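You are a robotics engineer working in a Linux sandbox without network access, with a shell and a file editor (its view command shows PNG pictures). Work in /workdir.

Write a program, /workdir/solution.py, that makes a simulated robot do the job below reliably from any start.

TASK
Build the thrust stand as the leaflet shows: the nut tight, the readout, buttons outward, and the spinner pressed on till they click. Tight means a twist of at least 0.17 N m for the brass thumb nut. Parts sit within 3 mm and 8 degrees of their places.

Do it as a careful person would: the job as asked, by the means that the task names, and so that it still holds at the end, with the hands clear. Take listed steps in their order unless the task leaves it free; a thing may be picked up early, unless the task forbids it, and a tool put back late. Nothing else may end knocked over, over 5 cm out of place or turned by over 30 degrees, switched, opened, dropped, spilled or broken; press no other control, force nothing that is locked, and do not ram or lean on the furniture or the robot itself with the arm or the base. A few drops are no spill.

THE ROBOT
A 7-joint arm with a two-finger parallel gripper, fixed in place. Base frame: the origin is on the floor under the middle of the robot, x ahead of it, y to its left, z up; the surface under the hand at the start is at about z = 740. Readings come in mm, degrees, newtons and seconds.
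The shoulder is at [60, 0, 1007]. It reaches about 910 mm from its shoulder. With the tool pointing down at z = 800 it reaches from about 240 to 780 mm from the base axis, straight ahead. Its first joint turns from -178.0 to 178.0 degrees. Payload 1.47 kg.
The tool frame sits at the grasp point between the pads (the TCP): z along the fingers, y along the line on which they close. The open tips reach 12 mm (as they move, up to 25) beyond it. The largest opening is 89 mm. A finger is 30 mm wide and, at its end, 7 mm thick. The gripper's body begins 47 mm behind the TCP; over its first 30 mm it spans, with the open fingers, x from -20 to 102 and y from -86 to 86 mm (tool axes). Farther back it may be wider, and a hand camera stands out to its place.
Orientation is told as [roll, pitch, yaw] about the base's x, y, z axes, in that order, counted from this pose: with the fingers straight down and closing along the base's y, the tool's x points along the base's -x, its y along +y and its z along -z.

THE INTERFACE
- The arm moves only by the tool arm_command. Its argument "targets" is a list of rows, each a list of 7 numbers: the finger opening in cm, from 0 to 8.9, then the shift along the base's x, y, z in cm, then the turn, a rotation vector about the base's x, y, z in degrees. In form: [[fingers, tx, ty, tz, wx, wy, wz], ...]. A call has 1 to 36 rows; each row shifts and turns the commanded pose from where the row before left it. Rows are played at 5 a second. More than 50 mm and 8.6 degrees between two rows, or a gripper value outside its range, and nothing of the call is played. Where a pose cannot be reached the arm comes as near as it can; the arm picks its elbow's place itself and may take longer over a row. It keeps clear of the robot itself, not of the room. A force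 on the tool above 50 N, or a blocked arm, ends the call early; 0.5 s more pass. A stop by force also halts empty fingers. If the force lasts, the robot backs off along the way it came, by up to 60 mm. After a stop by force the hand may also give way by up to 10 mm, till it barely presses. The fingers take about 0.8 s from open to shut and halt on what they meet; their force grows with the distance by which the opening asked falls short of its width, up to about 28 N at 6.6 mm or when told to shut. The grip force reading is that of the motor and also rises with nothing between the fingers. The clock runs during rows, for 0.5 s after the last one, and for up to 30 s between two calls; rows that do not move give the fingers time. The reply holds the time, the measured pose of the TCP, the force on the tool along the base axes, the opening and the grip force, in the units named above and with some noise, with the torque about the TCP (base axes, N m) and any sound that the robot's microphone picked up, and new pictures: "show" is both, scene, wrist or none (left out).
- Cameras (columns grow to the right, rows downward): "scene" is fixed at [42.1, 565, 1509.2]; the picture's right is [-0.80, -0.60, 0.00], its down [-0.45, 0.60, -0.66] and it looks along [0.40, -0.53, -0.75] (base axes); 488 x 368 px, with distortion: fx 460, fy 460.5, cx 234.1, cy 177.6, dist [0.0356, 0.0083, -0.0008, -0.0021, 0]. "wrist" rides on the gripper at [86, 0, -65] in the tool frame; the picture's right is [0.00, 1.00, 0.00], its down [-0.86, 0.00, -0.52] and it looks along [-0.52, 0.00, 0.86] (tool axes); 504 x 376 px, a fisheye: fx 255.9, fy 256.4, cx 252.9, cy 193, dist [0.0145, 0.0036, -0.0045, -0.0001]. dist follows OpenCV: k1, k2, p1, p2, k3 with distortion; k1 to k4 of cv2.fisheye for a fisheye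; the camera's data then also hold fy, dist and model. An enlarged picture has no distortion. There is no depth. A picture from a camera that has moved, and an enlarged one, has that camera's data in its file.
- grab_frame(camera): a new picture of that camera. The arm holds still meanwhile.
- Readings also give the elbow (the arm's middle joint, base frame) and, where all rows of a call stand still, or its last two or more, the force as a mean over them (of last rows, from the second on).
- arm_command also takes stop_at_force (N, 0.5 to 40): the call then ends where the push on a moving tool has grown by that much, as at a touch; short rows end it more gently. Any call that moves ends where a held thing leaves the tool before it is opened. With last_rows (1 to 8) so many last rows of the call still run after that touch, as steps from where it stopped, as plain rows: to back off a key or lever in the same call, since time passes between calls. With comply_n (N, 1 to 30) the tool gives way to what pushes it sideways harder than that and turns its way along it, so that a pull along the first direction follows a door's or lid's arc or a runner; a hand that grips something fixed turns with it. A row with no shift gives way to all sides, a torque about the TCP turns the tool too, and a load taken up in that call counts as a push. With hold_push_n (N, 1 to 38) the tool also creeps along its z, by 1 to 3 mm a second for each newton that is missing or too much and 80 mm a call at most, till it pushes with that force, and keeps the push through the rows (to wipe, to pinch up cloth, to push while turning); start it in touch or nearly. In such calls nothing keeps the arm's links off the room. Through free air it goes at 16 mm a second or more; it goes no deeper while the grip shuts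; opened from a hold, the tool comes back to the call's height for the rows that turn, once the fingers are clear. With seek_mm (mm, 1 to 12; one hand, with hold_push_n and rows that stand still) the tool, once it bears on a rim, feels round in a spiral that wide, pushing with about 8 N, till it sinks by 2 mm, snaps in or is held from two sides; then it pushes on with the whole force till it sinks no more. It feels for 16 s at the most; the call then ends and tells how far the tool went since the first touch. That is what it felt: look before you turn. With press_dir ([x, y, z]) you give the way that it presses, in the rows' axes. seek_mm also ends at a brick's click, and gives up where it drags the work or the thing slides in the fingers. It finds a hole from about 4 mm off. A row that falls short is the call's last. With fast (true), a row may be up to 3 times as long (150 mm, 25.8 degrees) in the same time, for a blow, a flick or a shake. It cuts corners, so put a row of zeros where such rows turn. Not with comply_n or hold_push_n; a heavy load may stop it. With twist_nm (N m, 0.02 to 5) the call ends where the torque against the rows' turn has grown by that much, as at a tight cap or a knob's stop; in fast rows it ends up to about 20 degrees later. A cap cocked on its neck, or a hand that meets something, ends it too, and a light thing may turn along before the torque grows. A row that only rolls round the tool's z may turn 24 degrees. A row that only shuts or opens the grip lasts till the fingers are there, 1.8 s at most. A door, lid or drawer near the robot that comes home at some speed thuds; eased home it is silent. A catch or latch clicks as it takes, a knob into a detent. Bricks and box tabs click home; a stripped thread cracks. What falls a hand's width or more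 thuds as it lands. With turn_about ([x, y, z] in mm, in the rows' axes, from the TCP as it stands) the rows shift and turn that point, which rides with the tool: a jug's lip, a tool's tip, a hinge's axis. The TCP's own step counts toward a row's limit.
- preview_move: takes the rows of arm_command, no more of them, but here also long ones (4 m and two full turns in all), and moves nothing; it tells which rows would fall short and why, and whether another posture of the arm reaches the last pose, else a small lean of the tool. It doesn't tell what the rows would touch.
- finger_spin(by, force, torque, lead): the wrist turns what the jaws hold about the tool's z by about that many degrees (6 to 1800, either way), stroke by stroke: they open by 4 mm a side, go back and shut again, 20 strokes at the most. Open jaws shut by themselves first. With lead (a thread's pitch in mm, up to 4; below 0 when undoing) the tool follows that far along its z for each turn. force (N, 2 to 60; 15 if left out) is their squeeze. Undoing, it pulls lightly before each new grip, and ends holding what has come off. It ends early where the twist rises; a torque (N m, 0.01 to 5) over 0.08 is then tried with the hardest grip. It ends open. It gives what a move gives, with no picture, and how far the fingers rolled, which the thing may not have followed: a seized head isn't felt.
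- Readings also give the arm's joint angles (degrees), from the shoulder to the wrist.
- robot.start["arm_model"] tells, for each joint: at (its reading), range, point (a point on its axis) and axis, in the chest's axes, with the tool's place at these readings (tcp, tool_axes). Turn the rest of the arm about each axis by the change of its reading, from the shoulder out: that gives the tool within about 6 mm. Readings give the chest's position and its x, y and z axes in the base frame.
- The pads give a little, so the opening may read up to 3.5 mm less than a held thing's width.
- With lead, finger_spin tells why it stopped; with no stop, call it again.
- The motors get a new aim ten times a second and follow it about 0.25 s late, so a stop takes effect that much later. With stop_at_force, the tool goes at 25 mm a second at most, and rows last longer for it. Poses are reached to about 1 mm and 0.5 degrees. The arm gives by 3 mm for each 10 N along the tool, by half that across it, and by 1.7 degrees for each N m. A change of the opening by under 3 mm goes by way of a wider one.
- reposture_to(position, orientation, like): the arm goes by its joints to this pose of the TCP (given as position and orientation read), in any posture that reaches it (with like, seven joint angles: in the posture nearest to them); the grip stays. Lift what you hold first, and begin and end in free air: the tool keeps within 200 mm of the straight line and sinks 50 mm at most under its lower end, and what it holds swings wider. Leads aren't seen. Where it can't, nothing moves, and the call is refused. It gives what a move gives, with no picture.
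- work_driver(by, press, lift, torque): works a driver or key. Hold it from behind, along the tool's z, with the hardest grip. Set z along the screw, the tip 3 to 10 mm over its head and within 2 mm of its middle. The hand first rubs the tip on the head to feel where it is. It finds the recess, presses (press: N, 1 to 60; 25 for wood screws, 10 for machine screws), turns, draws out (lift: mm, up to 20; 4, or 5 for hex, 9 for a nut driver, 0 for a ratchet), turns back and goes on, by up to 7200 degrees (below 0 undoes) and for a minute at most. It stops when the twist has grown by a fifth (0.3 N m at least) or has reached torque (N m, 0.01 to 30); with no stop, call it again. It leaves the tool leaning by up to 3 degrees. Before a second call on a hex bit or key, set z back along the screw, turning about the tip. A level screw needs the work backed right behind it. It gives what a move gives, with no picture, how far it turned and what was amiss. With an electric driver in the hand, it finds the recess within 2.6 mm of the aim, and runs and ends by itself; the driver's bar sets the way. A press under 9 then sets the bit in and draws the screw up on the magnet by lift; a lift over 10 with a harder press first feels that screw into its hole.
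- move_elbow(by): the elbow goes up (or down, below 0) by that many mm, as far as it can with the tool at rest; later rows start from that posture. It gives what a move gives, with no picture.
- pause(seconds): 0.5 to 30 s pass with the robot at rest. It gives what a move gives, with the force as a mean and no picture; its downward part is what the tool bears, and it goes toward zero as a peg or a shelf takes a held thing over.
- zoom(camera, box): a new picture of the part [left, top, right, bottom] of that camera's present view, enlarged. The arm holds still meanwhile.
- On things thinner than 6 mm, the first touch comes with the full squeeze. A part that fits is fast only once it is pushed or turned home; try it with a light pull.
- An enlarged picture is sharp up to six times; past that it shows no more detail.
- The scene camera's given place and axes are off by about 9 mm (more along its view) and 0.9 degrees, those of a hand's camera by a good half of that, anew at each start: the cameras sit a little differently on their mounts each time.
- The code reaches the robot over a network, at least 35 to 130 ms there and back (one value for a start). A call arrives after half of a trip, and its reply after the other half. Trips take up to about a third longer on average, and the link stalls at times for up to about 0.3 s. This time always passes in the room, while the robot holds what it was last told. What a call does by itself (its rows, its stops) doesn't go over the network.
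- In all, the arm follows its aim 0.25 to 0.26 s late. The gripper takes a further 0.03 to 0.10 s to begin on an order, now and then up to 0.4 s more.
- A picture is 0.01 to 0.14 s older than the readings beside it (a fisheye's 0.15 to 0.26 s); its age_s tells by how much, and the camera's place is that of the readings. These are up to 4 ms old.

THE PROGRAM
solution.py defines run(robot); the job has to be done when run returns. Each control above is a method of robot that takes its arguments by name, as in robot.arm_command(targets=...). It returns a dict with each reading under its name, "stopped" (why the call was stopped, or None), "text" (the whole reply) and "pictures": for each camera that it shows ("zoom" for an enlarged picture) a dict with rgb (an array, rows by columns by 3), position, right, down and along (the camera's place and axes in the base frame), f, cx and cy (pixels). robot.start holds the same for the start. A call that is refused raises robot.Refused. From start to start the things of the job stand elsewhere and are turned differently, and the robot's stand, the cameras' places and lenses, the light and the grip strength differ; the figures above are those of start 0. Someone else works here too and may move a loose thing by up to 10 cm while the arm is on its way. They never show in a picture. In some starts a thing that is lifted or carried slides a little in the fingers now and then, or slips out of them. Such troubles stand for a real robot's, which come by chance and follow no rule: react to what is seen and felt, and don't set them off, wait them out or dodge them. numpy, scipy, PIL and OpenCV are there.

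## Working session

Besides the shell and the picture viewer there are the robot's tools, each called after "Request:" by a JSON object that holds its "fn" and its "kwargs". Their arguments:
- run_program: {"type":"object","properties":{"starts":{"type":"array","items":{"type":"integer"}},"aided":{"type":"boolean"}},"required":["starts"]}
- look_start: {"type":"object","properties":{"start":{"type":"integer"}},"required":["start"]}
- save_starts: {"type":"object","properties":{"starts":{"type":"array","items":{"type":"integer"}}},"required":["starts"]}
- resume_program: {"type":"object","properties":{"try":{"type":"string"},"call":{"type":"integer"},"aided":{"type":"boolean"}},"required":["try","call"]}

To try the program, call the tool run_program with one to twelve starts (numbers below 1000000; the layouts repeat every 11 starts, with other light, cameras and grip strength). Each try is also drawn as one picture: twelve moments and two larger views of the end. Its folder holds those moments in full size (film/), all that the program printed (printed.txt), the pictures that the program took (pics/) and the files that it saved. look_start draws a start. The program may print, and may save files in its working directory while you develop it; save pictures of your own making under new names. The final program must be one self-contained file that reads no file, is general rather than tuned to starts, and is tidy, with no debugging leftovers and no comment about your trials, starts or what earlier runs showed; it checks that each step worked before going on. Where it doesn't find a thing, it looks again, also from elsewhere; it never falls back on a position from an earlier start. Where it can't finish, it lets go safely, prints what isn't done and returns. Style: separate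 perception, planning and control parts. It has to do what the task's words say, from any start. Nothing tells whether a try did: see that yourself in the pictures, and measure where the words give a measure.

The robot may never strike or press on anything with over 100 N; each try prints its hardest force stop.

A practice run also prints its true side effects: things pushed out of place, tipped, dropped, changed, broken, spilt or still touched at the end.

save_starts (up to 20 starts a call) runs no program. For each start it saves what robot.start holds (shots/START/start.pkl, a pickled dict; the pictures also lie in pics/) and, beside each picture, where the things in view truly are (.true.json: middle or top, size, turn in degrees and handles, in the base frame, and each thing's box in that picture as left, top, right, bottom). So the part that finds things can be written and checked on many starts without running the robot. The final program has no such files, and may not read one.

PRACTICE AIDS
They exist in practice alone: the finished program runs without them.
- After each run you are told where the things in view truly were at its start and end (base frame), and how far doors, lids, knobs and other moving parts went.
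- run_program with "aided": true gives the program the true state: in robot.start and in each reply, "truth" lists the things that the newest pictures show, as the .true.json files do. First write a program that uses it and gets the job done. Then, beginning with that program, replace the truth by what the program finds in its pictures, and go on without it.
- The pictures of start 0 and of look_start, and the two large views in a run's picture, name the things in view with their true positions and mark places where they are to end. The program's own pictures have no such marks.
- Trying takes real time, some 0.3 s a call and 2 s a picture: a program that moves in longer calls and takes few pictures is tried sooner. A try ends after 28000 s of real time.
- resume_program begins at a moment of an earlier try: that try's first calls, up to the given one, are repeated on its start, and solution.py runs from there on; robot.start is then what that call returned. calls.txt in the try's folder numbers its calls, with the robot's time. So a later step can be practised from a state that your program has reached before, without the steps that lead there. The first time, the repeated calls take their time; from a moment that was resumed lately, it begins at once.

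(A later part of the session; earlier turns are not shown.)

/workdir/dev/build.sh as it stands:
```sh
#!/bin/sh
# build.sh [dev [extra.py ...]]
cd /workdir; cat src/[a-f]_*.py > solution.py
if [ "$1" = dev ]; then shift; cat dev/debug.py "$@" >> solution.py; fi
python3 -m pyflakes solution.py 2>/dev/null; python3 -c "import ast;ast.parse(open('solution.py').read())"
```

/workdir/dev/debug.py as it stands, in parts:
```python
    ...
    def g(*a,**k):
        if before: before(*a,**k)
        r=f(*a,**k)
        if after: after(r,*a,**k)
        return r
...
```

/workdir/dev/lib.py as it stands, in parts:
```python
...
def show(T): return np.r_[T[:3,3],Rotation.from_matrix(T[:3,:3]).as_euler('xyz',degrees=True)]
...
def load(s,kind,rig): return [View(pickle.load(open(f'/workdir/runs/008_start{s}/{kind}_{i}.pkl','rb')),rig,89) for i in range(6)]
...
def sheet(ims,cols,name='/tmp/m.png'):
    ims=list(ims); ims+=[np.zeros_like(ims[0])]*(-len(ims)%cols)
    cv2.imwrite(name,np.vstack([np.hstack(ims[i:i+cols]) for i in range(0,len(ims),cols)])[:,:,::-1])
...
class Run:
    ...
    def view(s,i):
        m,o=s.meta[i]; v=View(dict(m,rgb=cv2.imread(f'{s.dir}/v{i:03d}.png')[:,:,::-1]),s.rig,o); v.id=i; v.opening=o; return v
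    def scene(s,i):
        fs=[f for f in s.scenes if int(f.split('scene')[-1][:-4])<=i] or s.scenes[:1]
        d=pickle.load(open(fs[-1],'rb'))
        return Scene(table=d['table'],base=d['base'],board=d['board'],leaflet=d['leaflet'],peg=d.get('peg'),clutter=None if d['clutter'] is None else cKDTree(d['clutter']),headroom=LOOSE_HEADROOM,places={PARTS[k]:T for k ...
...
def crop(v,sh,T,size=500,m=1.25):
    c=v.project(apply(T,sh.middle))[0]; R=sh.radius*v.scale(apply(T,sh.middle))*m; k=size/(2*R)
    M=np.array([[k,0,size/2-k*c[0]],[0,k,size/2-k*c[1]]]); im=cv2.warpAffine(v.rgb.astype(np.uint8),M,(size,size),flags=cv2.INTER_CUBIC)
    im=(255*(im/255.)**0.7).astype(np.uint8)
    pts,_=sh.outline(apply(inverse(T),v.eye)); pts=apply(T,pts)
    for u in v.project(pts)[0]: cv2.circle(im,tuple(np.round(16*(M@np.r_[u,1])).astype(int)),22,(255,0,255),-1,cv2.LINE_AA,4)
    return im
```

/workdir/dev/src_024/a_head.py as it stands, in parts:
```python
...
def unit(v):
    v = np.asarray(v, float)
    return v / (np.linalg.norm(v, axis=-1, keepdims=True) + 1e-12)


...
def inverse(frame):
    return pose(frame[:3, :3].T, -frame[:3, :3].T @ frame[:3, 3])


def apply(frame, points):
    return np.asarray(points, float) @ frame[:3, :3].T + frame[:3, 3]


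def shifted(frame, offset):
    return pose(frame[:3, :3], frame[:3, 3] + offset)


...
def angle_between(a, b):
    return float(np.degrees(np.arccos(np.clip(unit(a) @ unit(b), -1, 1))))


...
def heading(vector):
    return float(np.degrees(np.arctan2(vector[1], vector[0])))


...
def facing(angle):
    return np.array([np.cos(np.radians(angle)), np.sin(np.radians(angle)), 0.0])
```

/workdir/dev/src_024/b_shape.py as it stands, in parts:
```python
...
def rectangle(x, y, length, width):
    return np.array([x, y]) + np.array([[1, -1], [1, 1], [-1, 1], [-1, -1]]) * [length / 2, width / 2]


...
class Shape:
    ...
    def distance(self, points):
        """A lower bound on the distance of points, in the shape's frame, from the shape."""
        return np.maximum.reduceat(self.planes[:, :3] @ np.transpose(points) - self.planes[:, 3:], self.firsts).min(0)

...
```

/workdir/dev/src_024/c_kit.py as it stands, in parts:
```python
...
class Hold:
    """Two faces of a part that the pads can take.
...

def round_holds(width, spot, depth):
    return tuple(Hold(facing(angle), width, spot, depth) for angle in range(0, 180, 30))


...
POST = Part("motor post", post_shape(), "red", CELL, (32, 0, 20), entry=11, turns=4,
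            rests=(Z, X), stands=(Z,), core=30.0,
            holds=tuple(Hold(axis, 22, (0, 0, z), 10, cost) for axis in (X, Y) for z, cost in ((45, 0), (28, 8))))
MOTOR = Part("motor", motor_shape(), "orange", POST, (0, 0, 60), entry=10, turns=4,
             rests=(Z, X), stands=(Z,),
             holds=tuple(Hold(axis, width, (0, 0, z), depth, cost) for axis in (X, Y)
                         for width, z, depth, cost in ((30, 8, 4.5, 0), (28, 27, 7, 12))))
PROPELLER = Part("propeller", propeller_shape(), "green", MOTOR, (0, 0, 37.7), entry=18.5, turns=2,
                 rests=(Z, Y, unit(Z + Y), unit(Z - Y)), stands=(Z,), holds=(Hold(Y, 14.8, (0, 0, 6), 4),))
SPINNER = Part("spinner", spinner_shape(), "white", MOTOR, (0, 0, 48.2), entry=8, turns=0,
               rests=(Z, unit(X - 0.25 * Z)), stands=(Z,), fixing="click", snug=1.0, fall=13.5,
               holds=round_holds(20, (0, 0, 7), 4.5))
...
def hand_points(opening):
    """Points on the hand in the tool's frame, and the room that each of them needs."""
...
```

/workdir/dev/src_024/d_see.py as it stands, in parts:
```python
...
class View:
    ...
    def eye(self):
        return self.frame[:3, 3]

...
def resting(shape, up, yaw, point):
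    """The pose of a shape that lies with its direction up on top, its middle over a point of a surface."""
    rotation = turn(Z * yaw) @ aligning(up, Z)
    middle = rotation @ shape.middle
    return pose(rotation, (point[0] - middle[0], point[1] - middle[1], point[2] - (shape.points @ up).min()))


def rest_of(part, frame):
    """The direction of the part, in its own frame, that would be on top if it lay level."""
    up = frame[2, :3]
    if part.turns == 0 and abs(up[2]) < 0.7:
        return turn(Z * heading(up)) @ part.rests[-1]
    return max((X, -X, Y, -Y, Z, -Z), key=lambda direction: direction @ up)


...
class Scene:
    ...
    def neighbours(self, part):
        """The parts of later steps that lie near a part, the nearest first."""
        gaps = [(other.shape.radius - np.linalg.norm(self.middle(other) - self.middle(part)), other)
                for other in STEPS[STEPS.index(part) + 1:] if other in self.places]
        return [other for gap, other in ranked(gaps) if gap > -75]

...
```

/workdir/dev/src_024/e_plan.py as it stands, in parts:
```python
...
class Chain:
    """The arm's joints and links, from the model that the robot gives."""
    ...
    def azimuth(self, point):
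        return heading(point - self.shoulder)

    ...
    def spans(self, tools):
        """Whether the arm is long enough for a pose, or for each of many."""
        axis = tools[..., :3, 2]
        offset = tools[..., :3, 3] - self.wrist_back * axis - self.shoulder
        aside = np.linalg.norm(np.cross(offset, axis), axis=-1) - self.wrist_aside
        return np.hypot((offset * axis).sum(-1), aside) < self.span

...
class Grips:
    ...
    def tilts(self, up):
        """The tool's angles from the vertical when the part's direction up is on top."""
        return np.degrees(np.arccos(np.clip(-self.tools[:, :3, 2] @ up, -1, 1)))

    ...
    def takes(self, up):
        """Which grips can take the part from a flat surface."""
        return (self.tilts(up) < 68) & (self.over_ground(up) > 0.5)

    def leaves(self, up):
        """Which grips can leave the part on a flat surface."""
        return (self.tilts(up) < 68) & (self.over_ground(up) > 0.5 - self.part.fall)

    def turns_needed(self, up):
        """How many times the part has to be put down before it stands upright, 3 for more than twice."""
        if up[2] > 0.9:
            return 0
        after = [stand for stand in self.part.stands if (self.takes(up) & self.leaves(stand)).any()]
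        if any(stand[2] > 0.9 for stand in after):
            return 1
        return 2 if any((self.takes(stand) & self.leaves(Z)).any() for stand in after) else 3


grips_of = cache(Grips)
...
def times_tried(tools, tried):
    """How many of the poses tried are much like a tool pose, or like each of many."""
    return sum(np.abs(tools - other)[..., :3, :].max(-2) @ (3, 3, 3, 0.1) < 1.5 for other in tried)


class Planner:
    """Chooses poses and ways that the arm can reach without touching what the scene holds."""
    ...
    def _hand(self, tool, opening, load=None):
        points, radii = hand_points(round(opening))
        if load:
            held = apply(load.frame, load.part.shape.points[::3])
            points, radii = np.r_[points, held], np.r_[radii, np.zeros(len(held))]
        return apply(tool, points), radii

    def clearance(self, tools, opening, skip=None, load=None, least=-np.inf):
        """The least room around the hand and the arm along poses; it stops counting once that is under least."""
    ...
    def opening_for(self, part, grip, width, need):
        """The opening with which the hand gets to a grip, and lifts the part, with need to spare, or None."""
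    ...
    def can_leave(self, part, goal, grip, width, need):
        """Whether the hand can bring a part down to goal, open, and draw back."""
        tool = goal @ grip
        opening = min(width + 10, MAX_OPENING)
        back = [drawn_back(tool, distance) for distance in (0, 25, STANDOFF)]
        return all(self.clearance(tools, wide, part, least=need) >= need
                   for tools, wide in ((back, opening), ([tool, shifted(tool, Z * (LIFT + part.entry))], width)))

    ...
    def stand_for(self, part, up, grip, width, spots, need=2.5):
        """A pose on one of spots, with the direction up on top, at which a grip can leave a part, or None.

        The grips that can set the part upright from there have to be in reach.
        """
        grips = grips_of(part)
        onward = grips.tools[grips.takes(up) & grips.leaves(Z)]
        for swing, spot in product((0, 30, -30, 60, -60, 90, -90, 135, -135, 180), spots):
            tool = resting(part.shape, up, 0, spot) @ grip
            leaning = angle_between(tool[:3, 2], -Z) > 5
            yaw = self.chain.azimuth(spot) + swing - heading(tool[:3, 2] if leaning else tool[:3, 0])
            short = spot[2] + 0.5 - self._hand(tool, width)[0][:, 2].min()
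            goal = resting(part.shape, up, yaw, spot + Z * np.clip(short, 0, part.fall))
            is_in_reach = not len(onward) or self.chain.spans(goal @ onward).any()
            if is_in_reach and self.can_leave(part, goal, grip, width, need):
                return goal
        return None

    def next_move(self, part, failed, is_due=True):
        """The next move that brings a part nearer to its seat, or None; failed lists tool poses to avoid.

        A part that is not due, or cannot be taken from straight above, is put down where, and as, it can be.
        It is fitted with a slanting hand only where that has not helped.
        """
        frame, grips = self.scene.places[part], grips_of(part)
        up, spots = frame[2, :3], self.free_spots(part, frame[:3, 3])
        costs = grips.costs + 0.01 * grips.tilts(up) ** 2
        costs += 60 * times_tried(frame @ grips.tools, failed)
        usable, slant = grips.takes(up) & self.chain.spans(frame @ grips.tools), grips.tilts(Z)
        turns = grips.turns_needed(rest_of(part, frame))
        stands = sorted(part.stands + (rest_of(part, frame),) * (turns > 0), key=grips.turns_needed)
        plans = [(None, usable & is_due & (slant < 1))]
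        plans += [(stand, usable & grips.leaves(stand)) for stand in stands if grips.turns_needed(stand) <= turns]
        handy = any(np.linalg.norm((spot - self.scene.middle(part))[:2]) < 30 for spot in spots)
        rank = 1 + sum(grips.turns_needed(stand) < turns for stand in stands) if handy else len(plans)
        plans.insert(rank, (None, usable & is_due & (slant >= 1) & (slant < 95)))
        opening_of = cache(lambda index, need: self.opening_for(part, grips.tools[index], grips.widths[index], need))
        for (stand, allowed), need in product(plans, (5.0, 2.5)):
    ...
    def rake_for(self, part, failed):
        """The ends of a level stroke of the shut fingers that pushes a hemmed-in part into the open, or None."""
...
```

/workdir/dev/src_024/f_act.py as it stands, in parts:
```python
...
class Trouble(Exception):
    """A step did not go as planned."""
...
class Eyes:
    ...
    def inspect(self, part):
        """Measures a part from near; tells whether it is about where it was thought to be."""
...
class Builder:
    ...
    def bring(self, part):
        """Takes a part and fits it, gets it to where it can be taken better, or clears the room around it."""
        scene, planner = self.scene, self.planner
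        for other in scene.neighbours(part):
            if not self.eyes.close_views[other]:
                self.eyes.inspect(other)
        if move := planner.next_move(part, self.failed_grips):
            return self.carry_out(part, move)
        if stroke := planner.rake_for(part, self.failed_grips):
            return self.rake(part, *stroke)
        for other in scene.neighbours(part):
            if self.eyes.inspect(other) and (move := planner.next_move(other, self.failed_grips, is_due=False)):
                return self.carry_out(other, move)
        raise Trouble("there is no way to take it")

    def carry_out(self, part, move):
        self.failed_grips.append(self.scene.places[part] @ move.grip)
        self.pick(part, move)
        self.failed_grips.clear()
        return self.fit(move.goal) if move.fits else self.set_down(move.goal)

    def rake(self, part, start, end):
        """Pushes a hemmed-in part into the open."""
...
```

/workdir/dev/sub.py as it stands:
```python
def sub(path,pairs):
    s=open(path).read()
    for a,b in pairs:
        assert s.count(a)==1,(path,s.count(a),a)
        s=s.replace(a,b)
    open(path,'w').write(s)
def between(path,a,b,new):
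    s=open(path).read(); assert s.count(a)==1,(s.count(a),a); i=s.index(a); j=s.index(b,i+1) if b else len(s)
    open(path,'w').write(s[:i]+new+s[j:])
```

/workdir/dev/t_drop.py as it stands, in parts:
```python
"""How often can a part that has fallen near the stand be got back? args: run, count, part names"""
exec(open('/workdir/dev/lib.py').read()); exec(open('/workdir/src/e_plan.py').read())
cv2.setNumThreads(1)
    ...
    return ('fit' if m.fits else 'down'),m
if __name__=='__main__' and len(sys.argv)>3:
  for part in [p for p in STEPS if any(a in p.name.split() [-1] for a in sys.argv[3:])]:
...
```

```bash
cd /workdir && python3 - <<'E'
exec(open('dev/sub.py').read())
between('src/e_plan.py','''        grips = grips_of(part)
        onward = grips.tools''','    def next_move','''        onward = grips_of(part).uprighting(up)
        for swing, spot in product((0, 30, -30, 60, -60, 90, -90, 135, -135, 180), spots):
            tool = resting(part.shape, up, 0, spot) @ grip
            leaning = angle_between(tool[:3, 2], -Z) > 5
            yaw = self.chain.azimuth(spot) + swing - heading(tool[:3, 2] if leaning else tool[:3, 0])
            short = spot[2] + 0.5 - self._hand(tool, width)[0][:, 2].min()
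            rest = resting(part.shape, up, yaw, spot)
            goal = shifted(rest, Z * np.clip(short, 0, part.fall))
            rooms = (self.clearance([rest @ other], wide + 10, part, least=need) for other, wide in onward)
            if self.can_leave(part, goal, grip, width, need) and (not onward or any(room >= need for room in rooms)):
                return goal
        return None

''')
sub('src/e_plan.py',[('''    def turns_needed(self, up):''','''    def uprighting(self, up):
        """The best few (grip, width) that can take a lying part and leave it upright."""
        order = np.argsort(self.costs + 0.01 * (self.tilts(up) ** 2 + self.tilts(Z) ** 2))
        chosen = order[(self.takes(up) & self.leaves(Z) & (up[2] < 0.9))[order]][:12]
        return list(zip(self.tools[chosen], self.widths[chosen]))

    def turns_needed(self, up):'''),
('''        costs = grips.costs + 0.01 * grips.tilts(up) ** 2
        costs += 60 * times_tried(frame @ grips.tools, failed)
        usable, slant = grips.takes(up) & self.chain.spans(frame @ grips.tools), grips.tilts(Z)
''','''        failures = times_tried(frame @ grips.tools, failed)
        costs = grips.costs + 0.01 * grips.tilts(up) ** 2 + 60 * failures
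        usable, slant = grips.takes(up) & self.chain.spans(frame @ grips.tools) & (failures < 2), grips.tilts(Z)
''')])
between('src/f_act.py','''        if move := planner.next_move(part, self.failed_grips):''','''        raise Trouble("there is no way to take it")''','''        for other in [part] + scene.neighbours(part):
            if other is part or self.eyes.inspect(other):
                if move := planner.next_move(other, self.failed_grips, is_due=other is part):
                    return self.carry_out(other, move)
                if stroke := planner.rake_for(other, self.failed_grips):
                    return self.rake(other, *stroke)
''')
E
cat > /tmp/c.py <<'E'
exec(open('/workdir/dev/lib.py').read()); exec(open('/workdir/src/e_plan.py').read())
def rep(pl,part,due=True,failed=[]):
    t=time.time(); m=pl.next_move(part,failed,due); T=pl.scene.places[part]
    if m: print(part.name,'FIT' if m.fits else 'DOWN',show(m.goal),m.width,m.opening,m.grip[:3,3],'tilts',round(angle_between((T@m.grip)[:3,2],-Z)),round(angle_between((m.goal@m.grip)[:3,2],-Z)),'%.0fs'%(time.time()-t))
    else:
        st=pl.rake_for(part,failed); print(part.name,'rake',st and (st[0][:3,3],unit((st[1]-st[0])[:3,3]),angle_between(st[0][:3,2],-Z)),'%.0fs'%(time.time()-t),[o.name for o in pl.scene.neighbours(part)])
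    return m
def chain(s): return Chain(pickle.load(open(f'/workdir/shots/{s%11}/start.pkl','rb')))
if __name__=='__main__' and len(sys.argv)==1:
  R=Run('024_start22')
  for i in (513,534):
    sc=R.scene(i); pl=Planner(chain(22),sc)
    for k in range(3):
        m=rep(pl,SPINNER)
        if m.fits: break
        sc.places[SPINNER]=shifted(m.goal,-Z*(apply(m.goal,SPINNER.shape.points)[:,2].min()-747.9))
  R=Run('024_start19'); sc=R.scene(453); pl=Planner(chain(19),sc); failed=[]
  for k in range(8):
    m=rep(pl,PROPELLER,True,failed)
    if not m: break
    failed.append(sc.places[PROPELLER]@m.grip)
  R=Run('024_start11')
  for i in (302,315,321):
    sc=R.scene(i); pl=Planner(chain(11),sc); print(show(sc.places[POST]),show(sc.places[MOTOR]),show(sc.base)); rep(pl,POST); rep(pl,MOTOR,False)
E
OMP_NUM_THREADS=1 timeout 570 python3 /tmp/c.py
```

```text
spinner DOWN [ 436.68 -110.11  760.4   180.    -75.96   45.26] 20 38.0 [19.75 -0.    1.71] tilts 1 1 2s
spinner DOWN [ 445.12 -101.59  760.08   -0.      0.   -164.74] 20 38.0 [20.38 -0.   17.14] tilts 67 38 3s
spinner FIT [473.14 115.4  903.52   0.    -0.   -89.1 ] 20 38.0 [ 0.    0.   27.45] tilts 0 0 1s
spinner DOWN [ 436.68 -110.11  760.4  -180.    -75.96   45.26] 20 38.0 [19.75 -0.    1.71] tilts 1 1 8s
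spinner DOWN [ 445.12 -101.59  760.08   -0.      0.   -164.74] 20 38.0 [20.38 -0.   17.14] tilts 67 38 3s
spinner FIT [473.14 115.4  903.52   0.    -0.   -89.1 ] 20 38.0 [ 0.    0.   27.45] tilts 0 0 1s
propeller DOWN [ 491.51  314.92  747.97   -0.      0.   -143.86] 14.8 23.8 [-3.85  0.   30.26] tilts 19 15 2s
propeller DOWN [ 491.51  314.92  747.97   -0.      0.   -143.86] 14.8 23.8 [-3.85  0.   30.26] tilts 19 15 2s
propeller rake (array([447.47,  14.29, 774.35]), array([ 0.95, -0.31,  0.  ]), 0.00011459665254114654) 4s ['spinner']
[ 350.18   75.79  760.59   37.34  -68.88 -179.22] [355.3  126.69 747.79  -0.    -0.    92.07] [449.29 139.63 747.79  -0.     0.   -89.21]
motor post rake (array([377.25,  50.47, 792.64]), array([-0.82,  0.57,  0.  ]), 20.000000000314866) 67s ['motor']
motor rake (array([331.36, 100.02, 792.73]), array([0.26, 0.96, 0.  ]), 35.000000000163666) 54s []
[340.18  86.85 762.34 -66.65 -62.22 -67.17] [355.3  126.69 747.79  -0.    -0.    92.07] [449.29 139.63 747.79  -0.     0.   -89.21]
motor post rake None 8s ['motor']
motor rake None 26s []
[340.18  86.85 762.34 -66.65 -62.22 -67.17] [349.37 135.23 747.79  -0.     0.     7.81] [449.29 139.63 747.79  -0.     0.   -89.21]
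motor post rake None 29s ['motor']
motor rake (array([324.  , 109.88, 791.35]), array([0.19, 0.98, 0.  ]), 50.00000000009616) 48s []
```

```bash
cd /workdir && python3 - <<'E'
exec(open('dev/sub.py').read())
sub('src/c_kit.py',[('''            holds=tuple(Hold(axis, 22, (0, 0, z), 10, cost) for axis in (X, Y) for z, cost in ((45, 0), (28, 8))))''','''            holds=tuple(Hold(axis, 22, (0, 0, z), 10, cost) for axis in (X, Y)
                        for z, cost in ((45, 0), (28, 8), (10, 40))))''')])
E
cat > /tmp/d.py <<'E'
import sys; sys.argv.append('x')
exec(open('/tmp/c.py').read())
R=Run('024_start11')
for i in (302,315,321):
    sc=R.scene(i); pl=Planner(chain(11),sc); m=rep(pl,POST)
    if m:
      for k in range(2):
        sc.places[POST]=m.goal; m=rep(pl,POST)
E
OMP_NUM_THREADS=1 timeout 570 python3 /tmp/d.py; cat dev/t_plan.py
```

```text
motor post rake (array([377.25,  50.47, 792.64]), array([-0.82,  0.57,  0.  ]), 20.000000000314866) 67s ['motor']
motor post rake None 7s ['motor']
motor post rake None 28s ['motor']
exec(open('/workdir/dev/lib.py').read())
exec(open('/workdir/src/e_plan.py').read())
cal=pickle.load(open('/workdir/dev/cals.pkl','rb'))
def true_scene(s):
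    th=truth(s); corr,base,board,leaf=cal[s]; scene=Scene(base=base,board=board,leaflet=leaf,headroom=LOOSE_HEADROOM)
    for part in STEPS:
        t=th[KEY[part.name]]; up=Z
        if t['tilt']>60: up=X if part is POST else Y
        T=resting(part.shape,up,t['yaw'],(*t['centre'][:2],t['foot_top_z'][0]+(4 if 5<t['tilt']<60 else 0)))
        if up is not Z:
            T=min((resting(part.shape,up,y,(*t['centre'][:2],t['foot_top_z'][0])) for y in range(0,360,5)),key=lambda T:-T[:3,2]@(np.array([-1,-.3,0]) if part is POST else X))
        scene.places[part]=T
    return scene
def describe(pl,part,m):
    T=pl.scene.places[part]; a,b=T@m.grip,m.goal@m.grip
    return f"{part.name:11s} {'FIT ' if m.fits else 'down'} w{m.width:.0f}/{m.opening:.0f} r{np.linalg.norm(a[:2,3]-[60,0]):.0f} tilt {angle_between(a[:3,2],-Z):.0f}->{angle_between(b[:3,2],-Z):.0f} up {m.goal[2,:3].round(0)} q {pl.chain.solve(a).round(0)} -> {pl.chain.solve(b).round(0)}"
if __name__=='__main__':
  for s in [int(a) for a in sys.argv[1:]] or range(11):
    st=pickle.load(open(f'/workdir/shots/{s}/start.pkl','rb')); chain=Chain(st); scene=true_scene(s); pl=Planner(chain,scene)
    print('start',s)
    for part in STEPS:
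        for k in range(4):
            t0=time.time(); m=pl.next_move(part,[])
            if m is None: print('  NONE',part.name,round(time.time()-t0,1)); scene.places[part]=scene.seats(part)[0]; break
            t1=time.time(); T=scene.places[part]
            r=pl.route(shifted(T@m.grip,Z*LIFT),shifted(m.goal@m.grip,Z*(part.entry+20)),m.width,Load(part,inverse(m.grip),m.width),0.0)
            if not m.fits or k or t1-t0>3 or r is None or m.opening<m.width+13: print('  ',describe(pl,part,m),round(t1-t0,1),None if r is None else len(r),round(time.time()-t1,1))
            scene.places[part]=m.goal
            if m.fits: break
        scene.fitted.append(part)
```

```bash
cd /workdir && cat > /tmp/d.py <<'E'
import sys; sys.argv.append('x')
exec(open('/tmp/c.py').read())
R=Run('024_start11')
sc=R.scene(321); pl=Planner(chain(11),sc); T=sc.places[POST]; g=grips_of(POST); up=T[2,:3]
print(up,apply(T,[(0,0,0),(0,0,69)]),apply(inverse(T),apply(sc.places[MOTOR],rectangle(0,0,30,30)@np.eye(2,3))))
us=g.takes(up); print(us.sum(),[ (s,(us&g.leaves(s)).sum()) for s in (Z,X,rest_of(POST,T))],g.turns_needed(rest_of(POST,T)))
n=0
for k in np.flatnonzero(us):
    tool=T@g.tools[k]; c=pl.clearance([tool],23,POST); c2=pl.clearance([tool],29,POST)
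    if c>1: n+=1; print(g.tilts(up)[k].round(),g.tools[k][:3,3],g.tools[k][:3,1],round(c,1),round(c2,1),round(POST.shape.distance(apply(g.tools[k],hand_points(23)[0])).min(),1),pl.opening_for(POST,g.tools[k],22,2.5))
    if n>30: break
ids=[i for i in R.meta if 305<i<330]; print(ids)
sheet([crop(R.view(i),POST.shape,T,500,2) for i in ids[:4]],2)
E
OMP_NUM_THREADS=1 timeout 570 python3 /tmp/d.py; tail -30 runs/024_start11/log.txt
```

```text
[ 0.88 -0.43  0.18] [[340.18  86.85 762.34]
 [389.17 133.73 775.09]] [[-23.43   2.83  40.  ]
 [-36.94 -17.62  57.3 ]
 [-40.56 -35.42  33.42]
 [-27.06 -14.97  16.12]]
343 [(array([0., 0., 1.]), np.int64(84)), (array([1., 0., 0.]), np.int64(100)), (array([1., 0., 0.]), np.int64(100))] 1
[312, 315, 318, 321, 325, 328]
[1187   798 #328] inspect motor post [340.2  86.7 761.8 -66.6 -61.9 -67.1] [0.72 0.66] [325, 328] 
[1191   798 #328] move NONE
[1250   837 #334] inspect motor [349.2 135.3 747.8  -0.    0.    7.9] [0.65 0.66] [331, 334] 
[1257   837 #334] move NONE
[1257   837 #334] TROUBLE there is no way to take it advance build
[1275   855 #341] inspect motor post [340.3  86.8 761.9 -67.8 -61.2 -65.9] [0.72 0.58] [338, 341] 
[1278   855 #341] move NONE
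[1331   893 #347] inspect motor [349.2 135.3 747.8   0.    0.    7.9] [0.63 0.67] [344, 347] 
[1338   893 #347] move NONE
[1338   893 #347] TROUBLE there is no way to take it advance build
[1356   912 #354] inspect motor post [340.4  86.9 762.  -66.4 -62.  -67.3] [0.73 0.65] [351, 354] 
[1359   912 #354] move NONE
[1413   950 #360] inspect motor [349.3 135.2 747.8  -0.    0.    7.8] [0.64 0.64] [357, 360] 
[1421   950 #360] move NONE
[1421   950 #360] TROUBLE there is no way to take it advance build
[1437   968 #367] inspect motor post [340.4  86.6 761.5 -66.9 -62.1 -66.9] [0.71 0.6 ] [364, 367] 
[1442   968 #367] move NONE
[1501  1006 #373] inspect motor [349.3 135.3 747.8   0.    0.    7.8] [0.64 0.66] [370, 373] 
[1512  1006 #373] move NONE
[1512  1006 #373] TROUBLE there is no way to take it advance build
[1528  1025 #380] inspect motor post [340.4  86.8 761.9 -66.8 -62.1 -67. ] [0.72 0.57] [377, 380] 
[1532  1025 #380] move NONE
[1587  1063 #386] inspect motor [349.3 135.2 747.8  -0.    0.    7.9] [0.63 0.66] [383, 386] 
[1595  1063 #386] move NONE
[1595  1063 #386] TROUBLE there is no way to take it advance build
[1611  1081 #393] inspect motor post [340.3  86.6 761.7 -67.1 -61.9 -66.7] [0.73 0.57] [390, 393] 
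[1615  1081 #393] move NONE
[1671  1119 #399] inspect motor [349.4 135.4 747.8  -0.    0.    7.9] [0.66 0.65] [396, 399] 
[1679  1119 #399] move NONE
[1679  1119 #399] TROUBLE there is no way to take it advance build
```

View /tmp/m.png

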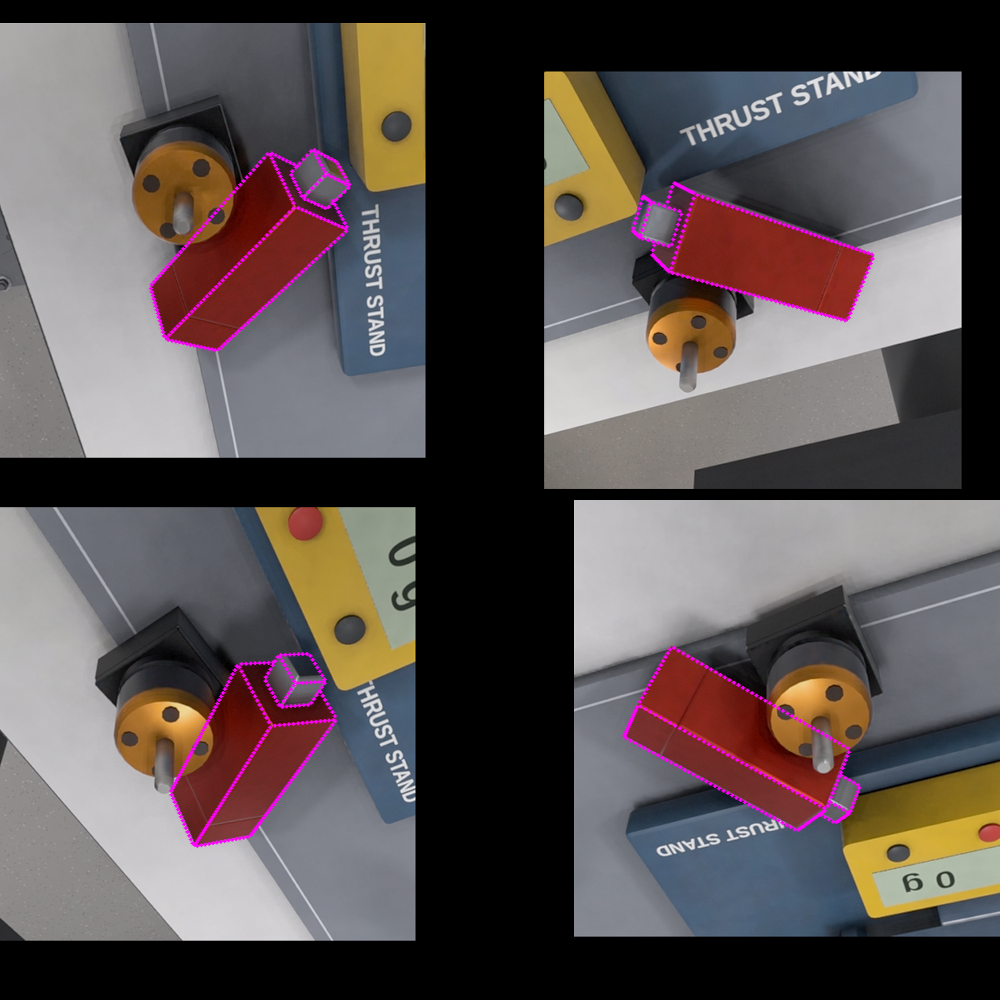

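```bash
cd /workdir && python3 - <<'E'
exec(open('dev/sub.py').read())
sub('src/c_kit.py',[('''            holds=tuple(Hold(axis, 22, (0, 0, z), 10, cost) for axis in (X, Y)
                        for z, cost in ((45, 0), (28, 8), (10, 40))))''','''            holds=tuple(Hold(axis, 22, (0, 0, z), 10, cost) for axis in (X, Y) for z, cost in ((45, 0), (28, 8))))'''),
('''def round_holds(width, spot, depth):
    return tuple(Hold(facing(angle), width, spot, depth) for angle in range(0, 180, 30))''','''def round_holds(width, spot, depth, cost=0.0):
    return tuple(Hold(facing(angle), width, spot, depth, cost) for angle in range(0, 180, 30))'''),
('''             holds=tuple(Hold(axis, width, (0, 0, z), depth, cost) for axis in (X, Y)
                         for width, z, depth, cost in ((30, 8, 4.5, 0), (28, 27, 7, 12))))''','''             holds=(Hold(X, 30, (0, 0, 8), 4.5), Hold(Y, 30, (0, 0, 8), 4.5)) + round_holds(28, (0, 0, 27), 7, 12))''')])
E
cat > /tmp/d.py <<'E'
import sys; sys.argv.append('x')
exec(open('/tmp/c.py').read())
R=Run('024_start11')
for i in (302,315,321):
    sc=R.scene(i); pl=Planner(chain(11),sc); m=rep(pl,MOTOR,False)
E
OMP_NUM_THREADS=1 timeout 570 python3 /tmp/d.py; OMP_NUM_THREADS=1 timeout 400 python3 dev/t_plan.py
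```

```text
motor DOWN [ 477.13  340.88  747.79    0.      0.   -170.71] 28 41.0 [ 3.97  2.29 44.13] tilts 15 15 2s
motor rake None 35s []
motor DOWN [477.13 340.88 747.79  -0.     0.   -80.71] 28 46.0 [-1.82  3.15 45.36] tilts 8 8 3s
start 0
start 1
   thumb nut   down w24/42 r724 tilt 7->7 up [-0.  0.  1.] q [25. 61. -0. 58. -4. 54. 27.] -> [ 45.  26.  -0. 119.  -0.  27.   0.] 0.6 4 0.2
   thumb nut   FIT  w24/42 r544 tilt 0->0 up [-0. -0.  1.] q [ 45.  29.  -0. 111.  -0.  40.  -0.] -> [ 24.  23.  -0. 111.  -0.  46.  -4.] 0.6 4 0.1
   motor post  down w22/40 r717 tilt 8->8 up [-0.  0.  1.] q [ 36.  55.   0.  63.   1.  55. -10.] -> [ 44.  24.  -0. 115.  -0.  33.  -0.] 0.9 4 0.1
   motor post  FIT  w22/40 r558 tilt 0->0 up [-0. -0.  1.] q [ 44.  28.  -0. 107.  -0.  45.  -0.] -> [ 18.  16.  -0. 116.  -0.  48.  20.] 0.5 5 0.3
start 2
   motor post  down w22/40 r369 tilt 0->0 up [1. 0. 0.] q [ 27.   5.   0. 150.  -0.  24.  12.] -> [ 46.  36.  -0. 100.  -0.  44.   0.] 1.4 4 0.2
   motor post  down w22/40 r576 tilt 60->30 up [-0.  0.  1.] q [ 46.  46.  -0. 134.   0. -60.   0.] -> [ 43.  25.   2. 120.  59.  16.  94.] 0.7 5 0.4
   motor post  FIT  w22/40 r595 tilt 0->0 up [0. 0. 1.] q [46. 34. -0. 97. -0. 49. 60.] -> [ 22.  24.  -0. 104.  -0.  52.  18.] 0.5 5 0.3
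start 3
   motor post  down w22/40 r723 tilt 8->8 up [-0.  0.  1.] q [ 27.  58.   0.  56.   5.  59. -38.] -> [ 45.  31.   0. 105.  -0.  37.   0.] 0.4 4 0.1
   motor post  FIT  w22/40 r599 tilt 0->0 up [0. 0. 1.] q [45. 35.  0. 95. -0. 50.  0.] -> [ 22.  23.   0. 106.  -0.  51.  21.] 0.5 5 0.3
start 4
start 5
start 6
   readout     down w60/78 r834 tilt 38->38 up [-0.  0.  1.] q [ 27.  72.  -1.  51. -10.  20.  16.] -> [  0.  35.   0. 123.   0. -16.  -0.] 0.9 4 0.2
   readout     FIT  w60/78 r622 tilt 0->0 up [-0. -0.  1.] q [ 0. 42. -0. 89.  0. 49. -0.] -> [24. 36. -0. 97. -0. 47. 20.] 0.9 4 0.1
   thumb nut   down w24/42 r821 tilt 37->37 up [-0.  0.  1.] q [ 31.  67.   1.  59.  16.  17. -23.] -> [ 42.  37.   0. 118.   0. -13.  -0.] 0.5 4 0.1
   thumb nut   FIT  w24/42 r647 tilt 0->0 up [-0.  0.  1.] q [42. 47. -0. 80. -0. 53. -0.] -> [ 23.  45.  -0.  75.  -0.  60. -10.] 0.5 4 0.1
start 7
   load cell   down w86/89 r805 tilt 30->30 up [0. 1. 0.] q [ 29.  71.  -1.  49. -23.  35.  45.] -> [ 37.  38.  -0. 113.  -0.  -1.   0.] 2.6 4 0.2
   load cell   down w20/38 r642 tilt 53->38 up [1. 0. 0.] q [ 52.  60.  -1.  67. -51.  78. 128.] -> [ -0.  14.   1. 140. 108.  19.  45.] 4.6 4 1.2
   load cell   down w22/40 r487 tilt 38->53 up [-0.  0.  1.] q [-10.  38.   0.  98.  27.  74.  32.] -> [ 37.  46.   0. 118.  -0. -36.  -0.] 3.8 4 0.9
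   load cell   FIT  w22/40 r671 tilt 0->0 up [0. 0. 1.] q [37. 52. -0. 70. -0. 57.  0.] -> [ 21.  34.  -0.  97.  -0.  49. -68.] 2.5 5 0.3
   spinner     down w20/33 r727 tilt 8->8 up [-0.  0.  1.] q [   4.   63.   -0.   54.   -5.   57. -140.] -> [ -2.  26.   0. 118.   8.  30. 143.] 0.8 4 0.3
   spinner     FIT  w20/38 r540 tilt 0->0 up [0. 0. 1.] q [ -2.  29.  -0. 112.  -0.  39.   0.] -> [16. 22. -0. 94. -0. 64. 16.] 0.7 5 0.4
start 8
start 9
start 10
   spinner     FIT  w20/29 r253 tilt 0->0 up [-0. -0.  1.] q [ -6. -14.   0. 173.  -0.  22. -15.] -> [  9.  -8.   0. 133.  -0.  56.   9.] 2.1 4 0.6
```

```bash
cd /workdir && sh dev/build.sh dev && rm -rf dev/src_025 && cp -r src dev/src_025 && awk 'length>120' src/*.py; tail -3 solution.py
```

```text
_wrap(_G,'quality',lambda r,*a,**k:_S.update(q=round(r,2)))
def _trouble(self,*a): Exception.__init__(self,*a); _log('TROUBLE',*a,_tb.extract_stack()[-3].name,_tb.extract_stack()[-4].name)
Trouble.__init__=_trouble
```

Request:
{"fn": "run_program", "kwargs": {"starts": [110,111,112,113,114,115,116,117,118,119,120]}}

```text
start 110: the program ran to its end; ended at 1081 s after 354 calls; force stops 0; side effects: none; picture: runs/025_start110/film.png
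truly, at the start (base frame, mm): thrust stand base middle [450.0, 139.0, 778.0], turned -89.0 degrees; load cell middle [329.0, 239.0, 761.0], turned -110.0 degrees; motor post middle [348.0, 49.0, 783.0], turned 127.0 degrees; test motor middle [356.0, 126.0, 776.0], turned -88.0 degrees; green test propeller middle [542.0, -40.0, 757.0], turned -74.0 degrees; brass thumb nut middle [347.0, 376.0, 755.0], turned -140.0 degrees; spinner cap middle [480.0, -99.0, 760.0], turned 123.0 degrees; readout module middle [568.0, 170.0, 758.0], turned -97.0 degrees; grey work board middle [480.0, 139.0, 749.0], turned -89.0 degrees; thrust stand leaflet middle [763.0, 102.0, 873.0], turned -93.0 degrees
truly, at the end (base frame, mm): thrust stand base middle [450.0, 139.0, 778.0], turned -89.0 degrees; load cell middle [472.0, 148.0, 791.0], turned -89.0 degrees; motor post middle [472.0, 116.0, 831.0], turned 1.0 degrees; test motor middle [473.0, 116.0, 884.0], turned 92.0 degrees; green test propeller middle [473.0, 116.0, 899.0], turned -90.0 degrees; brass thumb nut middle [472.0, 179.0, 803.0], turned 47.0 degrees; spinner cap middle [473.0, 116.0, 917.0], turned 157.0 degrees; readout module middle [416.0, 159.0, 777.0], turned -89.0 degrees; grey work board middle [480.0, 139.0, 749.0], turned -89.0 degrees; thrust stand leaflet middle [763.0, 102.0, 873.0], turned -93.0 degrees
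thumb nut: stopped in row 17: the held thing left the tool; the commanded pose is now the measured one
The thrust stand is built.

start 111: the simulator could not run this start; take another

start 112: the simulator could not run this start; take another

start 113: the program ran to its end; ended at 1221 s after 396 calls; force stops 0; side effects: none; picture: runs/025_start113/film.png
truly, at the start (base frame, mm): thrust stand base middle [554.0, 227.0, 778.0], turned -89.0 degrees; load cell middle [538.0, 396.0, 763.0], turned -87.0 degrees; motor post middle [699.0, 342.0, 783.0], turned 153.0 degrees; test motor middle [712.0, 23.0, 776.0], turned 132.0 degrees; green test propeller middle [647.0, 48.0, 757.0], turned -74.0 degrees; brass thumb nut middle [468.0, 532.0, 747.0], turned -87.0 degrees; spinner cap middle [699.0, 78.0, 760.0], turned 177.0 degrees; readout module middle [437.0, 324.0, 757.0], turned 0.0 degrees; folded orange t-shirt middle [553.0, -215.0, 771.0], turned -89.0 degrees; folded orange t-shirt middle [562.0, -222.0, 750.0], turned -91.0 degrees
truly, at the end (base frame, mm): thrust stand base middle [554.0, 227.0, 778.0], turned -89.0 degrees; load cell middle [576.0, 235.0, 791.0], turned -89.0 degrees; motor post middle [576.0, 203.0, 831.0], turned -90.0 degrees; test motor middle [577.0, 203.0, 884.0], turned -90.0 degrees; green test propeller middle [577.0, 203.0, 899.0], turned -88.0 degrees; brass thumb nut middle [575.0, 267.0, 803.0], turned -65.0 degrees; spinner cap middle [577.0, 203.0, 917.0], turned 55.0 degrees; readout module middle [519.0, 246.0, 776.0], turned -89.0 degrees; grey work board middle [584.0, 227.0, 749.0], turned -89.0 degrees; thrust stand leaflet middle [888.0, 241.0, 873.0], turned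 -83.0 degrees
motor: it has slipped in the fingers
propeller: stopped in row 9: the held thing left the tool; the commanded pose is now the measured one
The thrust stand is built.

start 114: the program did not end by itself; ended at 76 s after 55 calls; force stops 0; side effects: none; picture: runs/025_start114/film.png
truly, at the start (base frame, mm): thrust stand base middle [483.0, 261.0, 778.0], turned -91.0 degrees; load cell middle [580.0, 489.0, 763.0], turned -70.0 degrees; motor post middle [467.0, 444.0, 783.0], turned 2.0 degrees; test motor middle [387.0, 421.0, 776.0], turned 35.0 degrees; green test propeller middle [568.0, 79.0, 757.0], turned -76.0 degrees; brass thumb nut middle [650.0, 401.0, 755.0], turned -27.0 degrees; spinner cap middle [474.0, 371.0, 760.0], turned 4.0 degrees; readout module middle [448.0, 537.0, 756.0], turned 58.0 degrees; grey work board middle [513.0, 260.0, 749.0], turned -91.0 degrees
truly, at the end (base frame, mm): thrust stand base middle [483.0, 261.0, 778.0], turned -91.0 degrees; load cell middle [580.0, 489.0, 763.0], turned -70.0 degrees; motor post middle [467.0, 444.0, 783.0], turned 2.0 degrees; test motor middle [387.0, 421.0, 776.0], turned 35.0 degrees; green test propeller middle [568.0, 79.0, 757.0], turned -76.0 degrees; brass thumb nut middle [650.0, 401.0, 755.0], turned -27.0 degrees; spinner cap middle [474.0, 371.0, 760.0], turned 4.0 degrees; readout module middle [448.0, 537.0, 756.0], turned 58.0 degrees; grey work board middle [513.0, 260.0, 749.0], turned -91.0 degrees; thrust stand leaflet middle [812.0, 337.0, 873.0], turned -88.0 degrees

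start 115: the program ran to its end; ended at 1039 s after 338 calls; force stops 0; side effects: none; picture: runs/025_start115/film.png
truly, at the start (base frame, mm): thrust stand base middle [488.0, 134.0, 778.0], turned -91.0 degrees; load cell middle [433.0, 329.0, 763.0], turned 59.0 degrees; motor post middle [505.0, 247.0, 783.0], turned -140.0 degrees; test motor middle [593.0, -163.0, 768.0], turned -92.0 degrees; green test propeller middle [574.0, -48.0, 757.0], turned -76.0 degrees; brass thumb nut middle [560.0, 324.0, 755.0], turned -110.0 degrees; spinner cap middle [400.0, 229.0, 760.0], turned -36.0 degrees; readout module middle [569.0, 252.0, 758.0], turned 176.0 degrees; grey work board middle [518.0, 133.0, 749.0], turned -91.0 degrees
truly, at the end (base frame, mm): thrust stand base middle [488.0, 134.0, 778.0], turned -91.0 degrees; load cell middle [510.0, 141.0, 791.0], turned -91.0 degrees; motor post middle [509.0, 109.0, 831.0], turned -91.0 degrees; test motor middle [510.0, 109.0, 884.0], turned -1.0 degrees; green test propeller middle [510.0, 109.0, 899.0], turned -91.0 degrees; brass thumb nut middle [511.0, 174.0, 803.0], turned -79.0 degrees; spinner cap middle [510.0, 109.0, 917.0], turned -158.0 degrees; readout module middle [455.0, 155.0, 776.0], turned -91.0 degrees; grey work board middle [518.0, 133.0, 749.0], turned -91.0 degrees; thrust stand leaflet middle [832.0, 98.0, 873.0], turned -97.0 degrees
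load cell: it is no longer where it was
The thrust stand is built.

start 116: the program ran to its end; ended at 1761 s after 555 calls; force stops 0; side effects: thrust motor on the floor; picture: runs/025_start116/film.png
truly, at the start (base frame, mm): thrust stand base middle [642.0, 218.0, 778.0], turned -87.0 degrees; load cell middle [530.0, 383.0, 763.0], turned -156.0 degrees; motor post middle [676.0, 342.0, 783.0], turned 55.0 degrees; test motor middle [610.0, 20.0, 776.0], turned -117.0 degrees; green test propeller middle [740.0, 42.0, 757.0], turned -72.0 degrees; brass thumb nut middle [757.0, 441.0, 755.0], turned 71.0 degrees; spinner cap middle [541.0, 311.0, 760.0], turned -90.0 degrees; readout module middle [809.0, 372.0, 757.0], turned -70.0 degrees; grey work board middle [672.0, 219.0, 749.0], turned -87.0 degrees
truly, at the end (base frame, mm): thrust stand base middle [642.0, 218.0, 778.0], turned -87.0 degrees; load cell middle [664.0, 227.0, 791.0], turned -87.0 degrees; motor post middle [665.0, 195.0, 831.0], turned -86.0 degrees; test motor middle [332.0, 264.0, 14.0], turned 171.0 degrees; green test propeller middle [740.0, 42.0, 757.0], turned -72.0 degrees; brass thumb nut middle [662.0, 259.0, 803.0], turned -32.0 degrees; spinner cap middle [541.0, 311.0, 760.0], turned -90.0 degrees; readout module middle [607.0, 236.0, 776.0], turned -87.0 degrees
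readout: stopped in row 11: the held thing left the tool; the commanded pose is now the measured one
load cell: stopped in row 1: the held thing left the tool; the commanded pose is now the measured one
load cell: stopped in row 30: the held thing left the tool; the commanded pose is now the measured one
thumb nut: stopped in row 9: the held thing left the tool; the commanded pose is now the measured one
motor: stopped in row 12: the held thing left the tool; the commanded pose is now the measured one
Stopped: the motor is not to be found.
Not done: motor, propeller, spinner

start 117: the simulator could not run this start; take another

start 118: the simulator could not run this start; take another

start 119: the simulator could not run this start; take another

start 120: the program ran to its end; ended at 997 s after 314 calls; force stops 0; side effects: none; picture: runs/025_start120/film.png
truly, at the start (base frame, mm): thrust stand base middle [440.0, 85.0, 778.0], turned -90.0 degrees; load cell middle [534.0, 346.0, 764.0], turned 87.0 degrees; motor post middle [325.0, 361.0, 775.0], turned 27.0 degrees; test motor middle [342.0, 210.0, 776.0], turned 18.0 degrees; green test propeller middle [530.0, -95.0, 757.0], turned -75.0 degrees; brass thumb nut middle [299.0, 301.0, 747.0], turned -97.0 degrees; spinner cap middle [306.0, -26.0, 752.0], turned -141.0 degrees; readout module middle [608.0, 241.0, 758.0], turned 5.0 degrees; grey work board middle [470.0, 85.0, 749.0], turned -90.0 degrees
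truly, at the end (base frame, mm): thrust stand base middle [440.0, 85.0, 778.0], turned -90.0 degrees; load cell middle [462.0, 93.0, 791.0], turned -90.0 degrees; motor post middle [462.0, 61.0, 831.0], turned -90.0 degrees; test motor middle [462.0, 61.0, 884.0], turned -90.0 degrees; green test propeller middle [462.0, 61.0, 899.0], turned -90.0 degrees; brass thumb nut middle [462.0, 125.0, 803.0], turned -126.0 degrees; spinner cap middle [462.0, 61.0, 917.0], turned -141.0 degrees; readout module middle [406.0, 105.0, 776.0], turned -90.0 degrees; grey work board middle [470.0, 85.0, 749.0], turned -90.0 degrees; thrust stand leaflet middle [749.0, -15.0, 873.0], turned -89.0 degrees
The thrust stand is built.
```

```bash
cd /workdir; ls runs/ | tail -14; ls runs/025_start114; cat runs/025_start114/printed.txt; cat runs/025_start114/log.txt; tail -5 runs/025_start114/calls.txt; df -h /workdir /tmp; free -m; du -sh runs
```

```text
024_start15
024_start19
024_start22
025_start110
025_start111
025_start112
025_start113
025_start114
025_start115
025_start116
025_start117
025_start118
025_start119
025_start120
calls.txt
film
film.png
log.txt
pics
printed.txt
solution.py
v005.png
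v009.png
v012.png
v015.png
v018.png
v021.png
v024.png
v027.png
v030.png
v034.png
v037.png
v040.png
v043.png
v046.png
v049.png
v052.png
v055.png
views.pkl
[   0     0 #0] overlook 1
[   8     6 #5] overlook 10
[  72    47 #37]  flat 0.42 [720.  333.7 743.4   0.    0.  -88.2]
[ 109    76 #55] calib [483.4 260.2 747.9  -0.    0.  -91.3] [-0.9 -2.   4.4 -0.4 -0.  -0. ] [0.69 0.63 0.7  0.62 0.69 0.52] [40, 43, 46, 49, 52, 55]
[ 112    76 #55]  flat 0.75 [514.4 259.3 747.9   0.   -0.  -91.2]
[ 119    76 #55]  sight propeller 0.72 [569.   77.7 751.3   0.    0.  103.7] 5
[ 122    76 #55]  sight motor post 0.57 [468.1 443.6 747.2   0.    0.    1.3] 5
51 71.5 s arm_command
52 71.6 s zoom
53 74.7 s arm_command
54 75.6 s arm_command
55 75.7 s zoom
Filesystem      Size  Used Avail Use% Mounted on
/dev/vda        252G  4.7G   77G   6% /
/dev/vda        252G  4.7G   77G   6% /
               total        used        free      shared  buff/cache   available
Mem:            3987         403        3447          13         394        3583
Swap:              0           0           0
3.3G	runs
```

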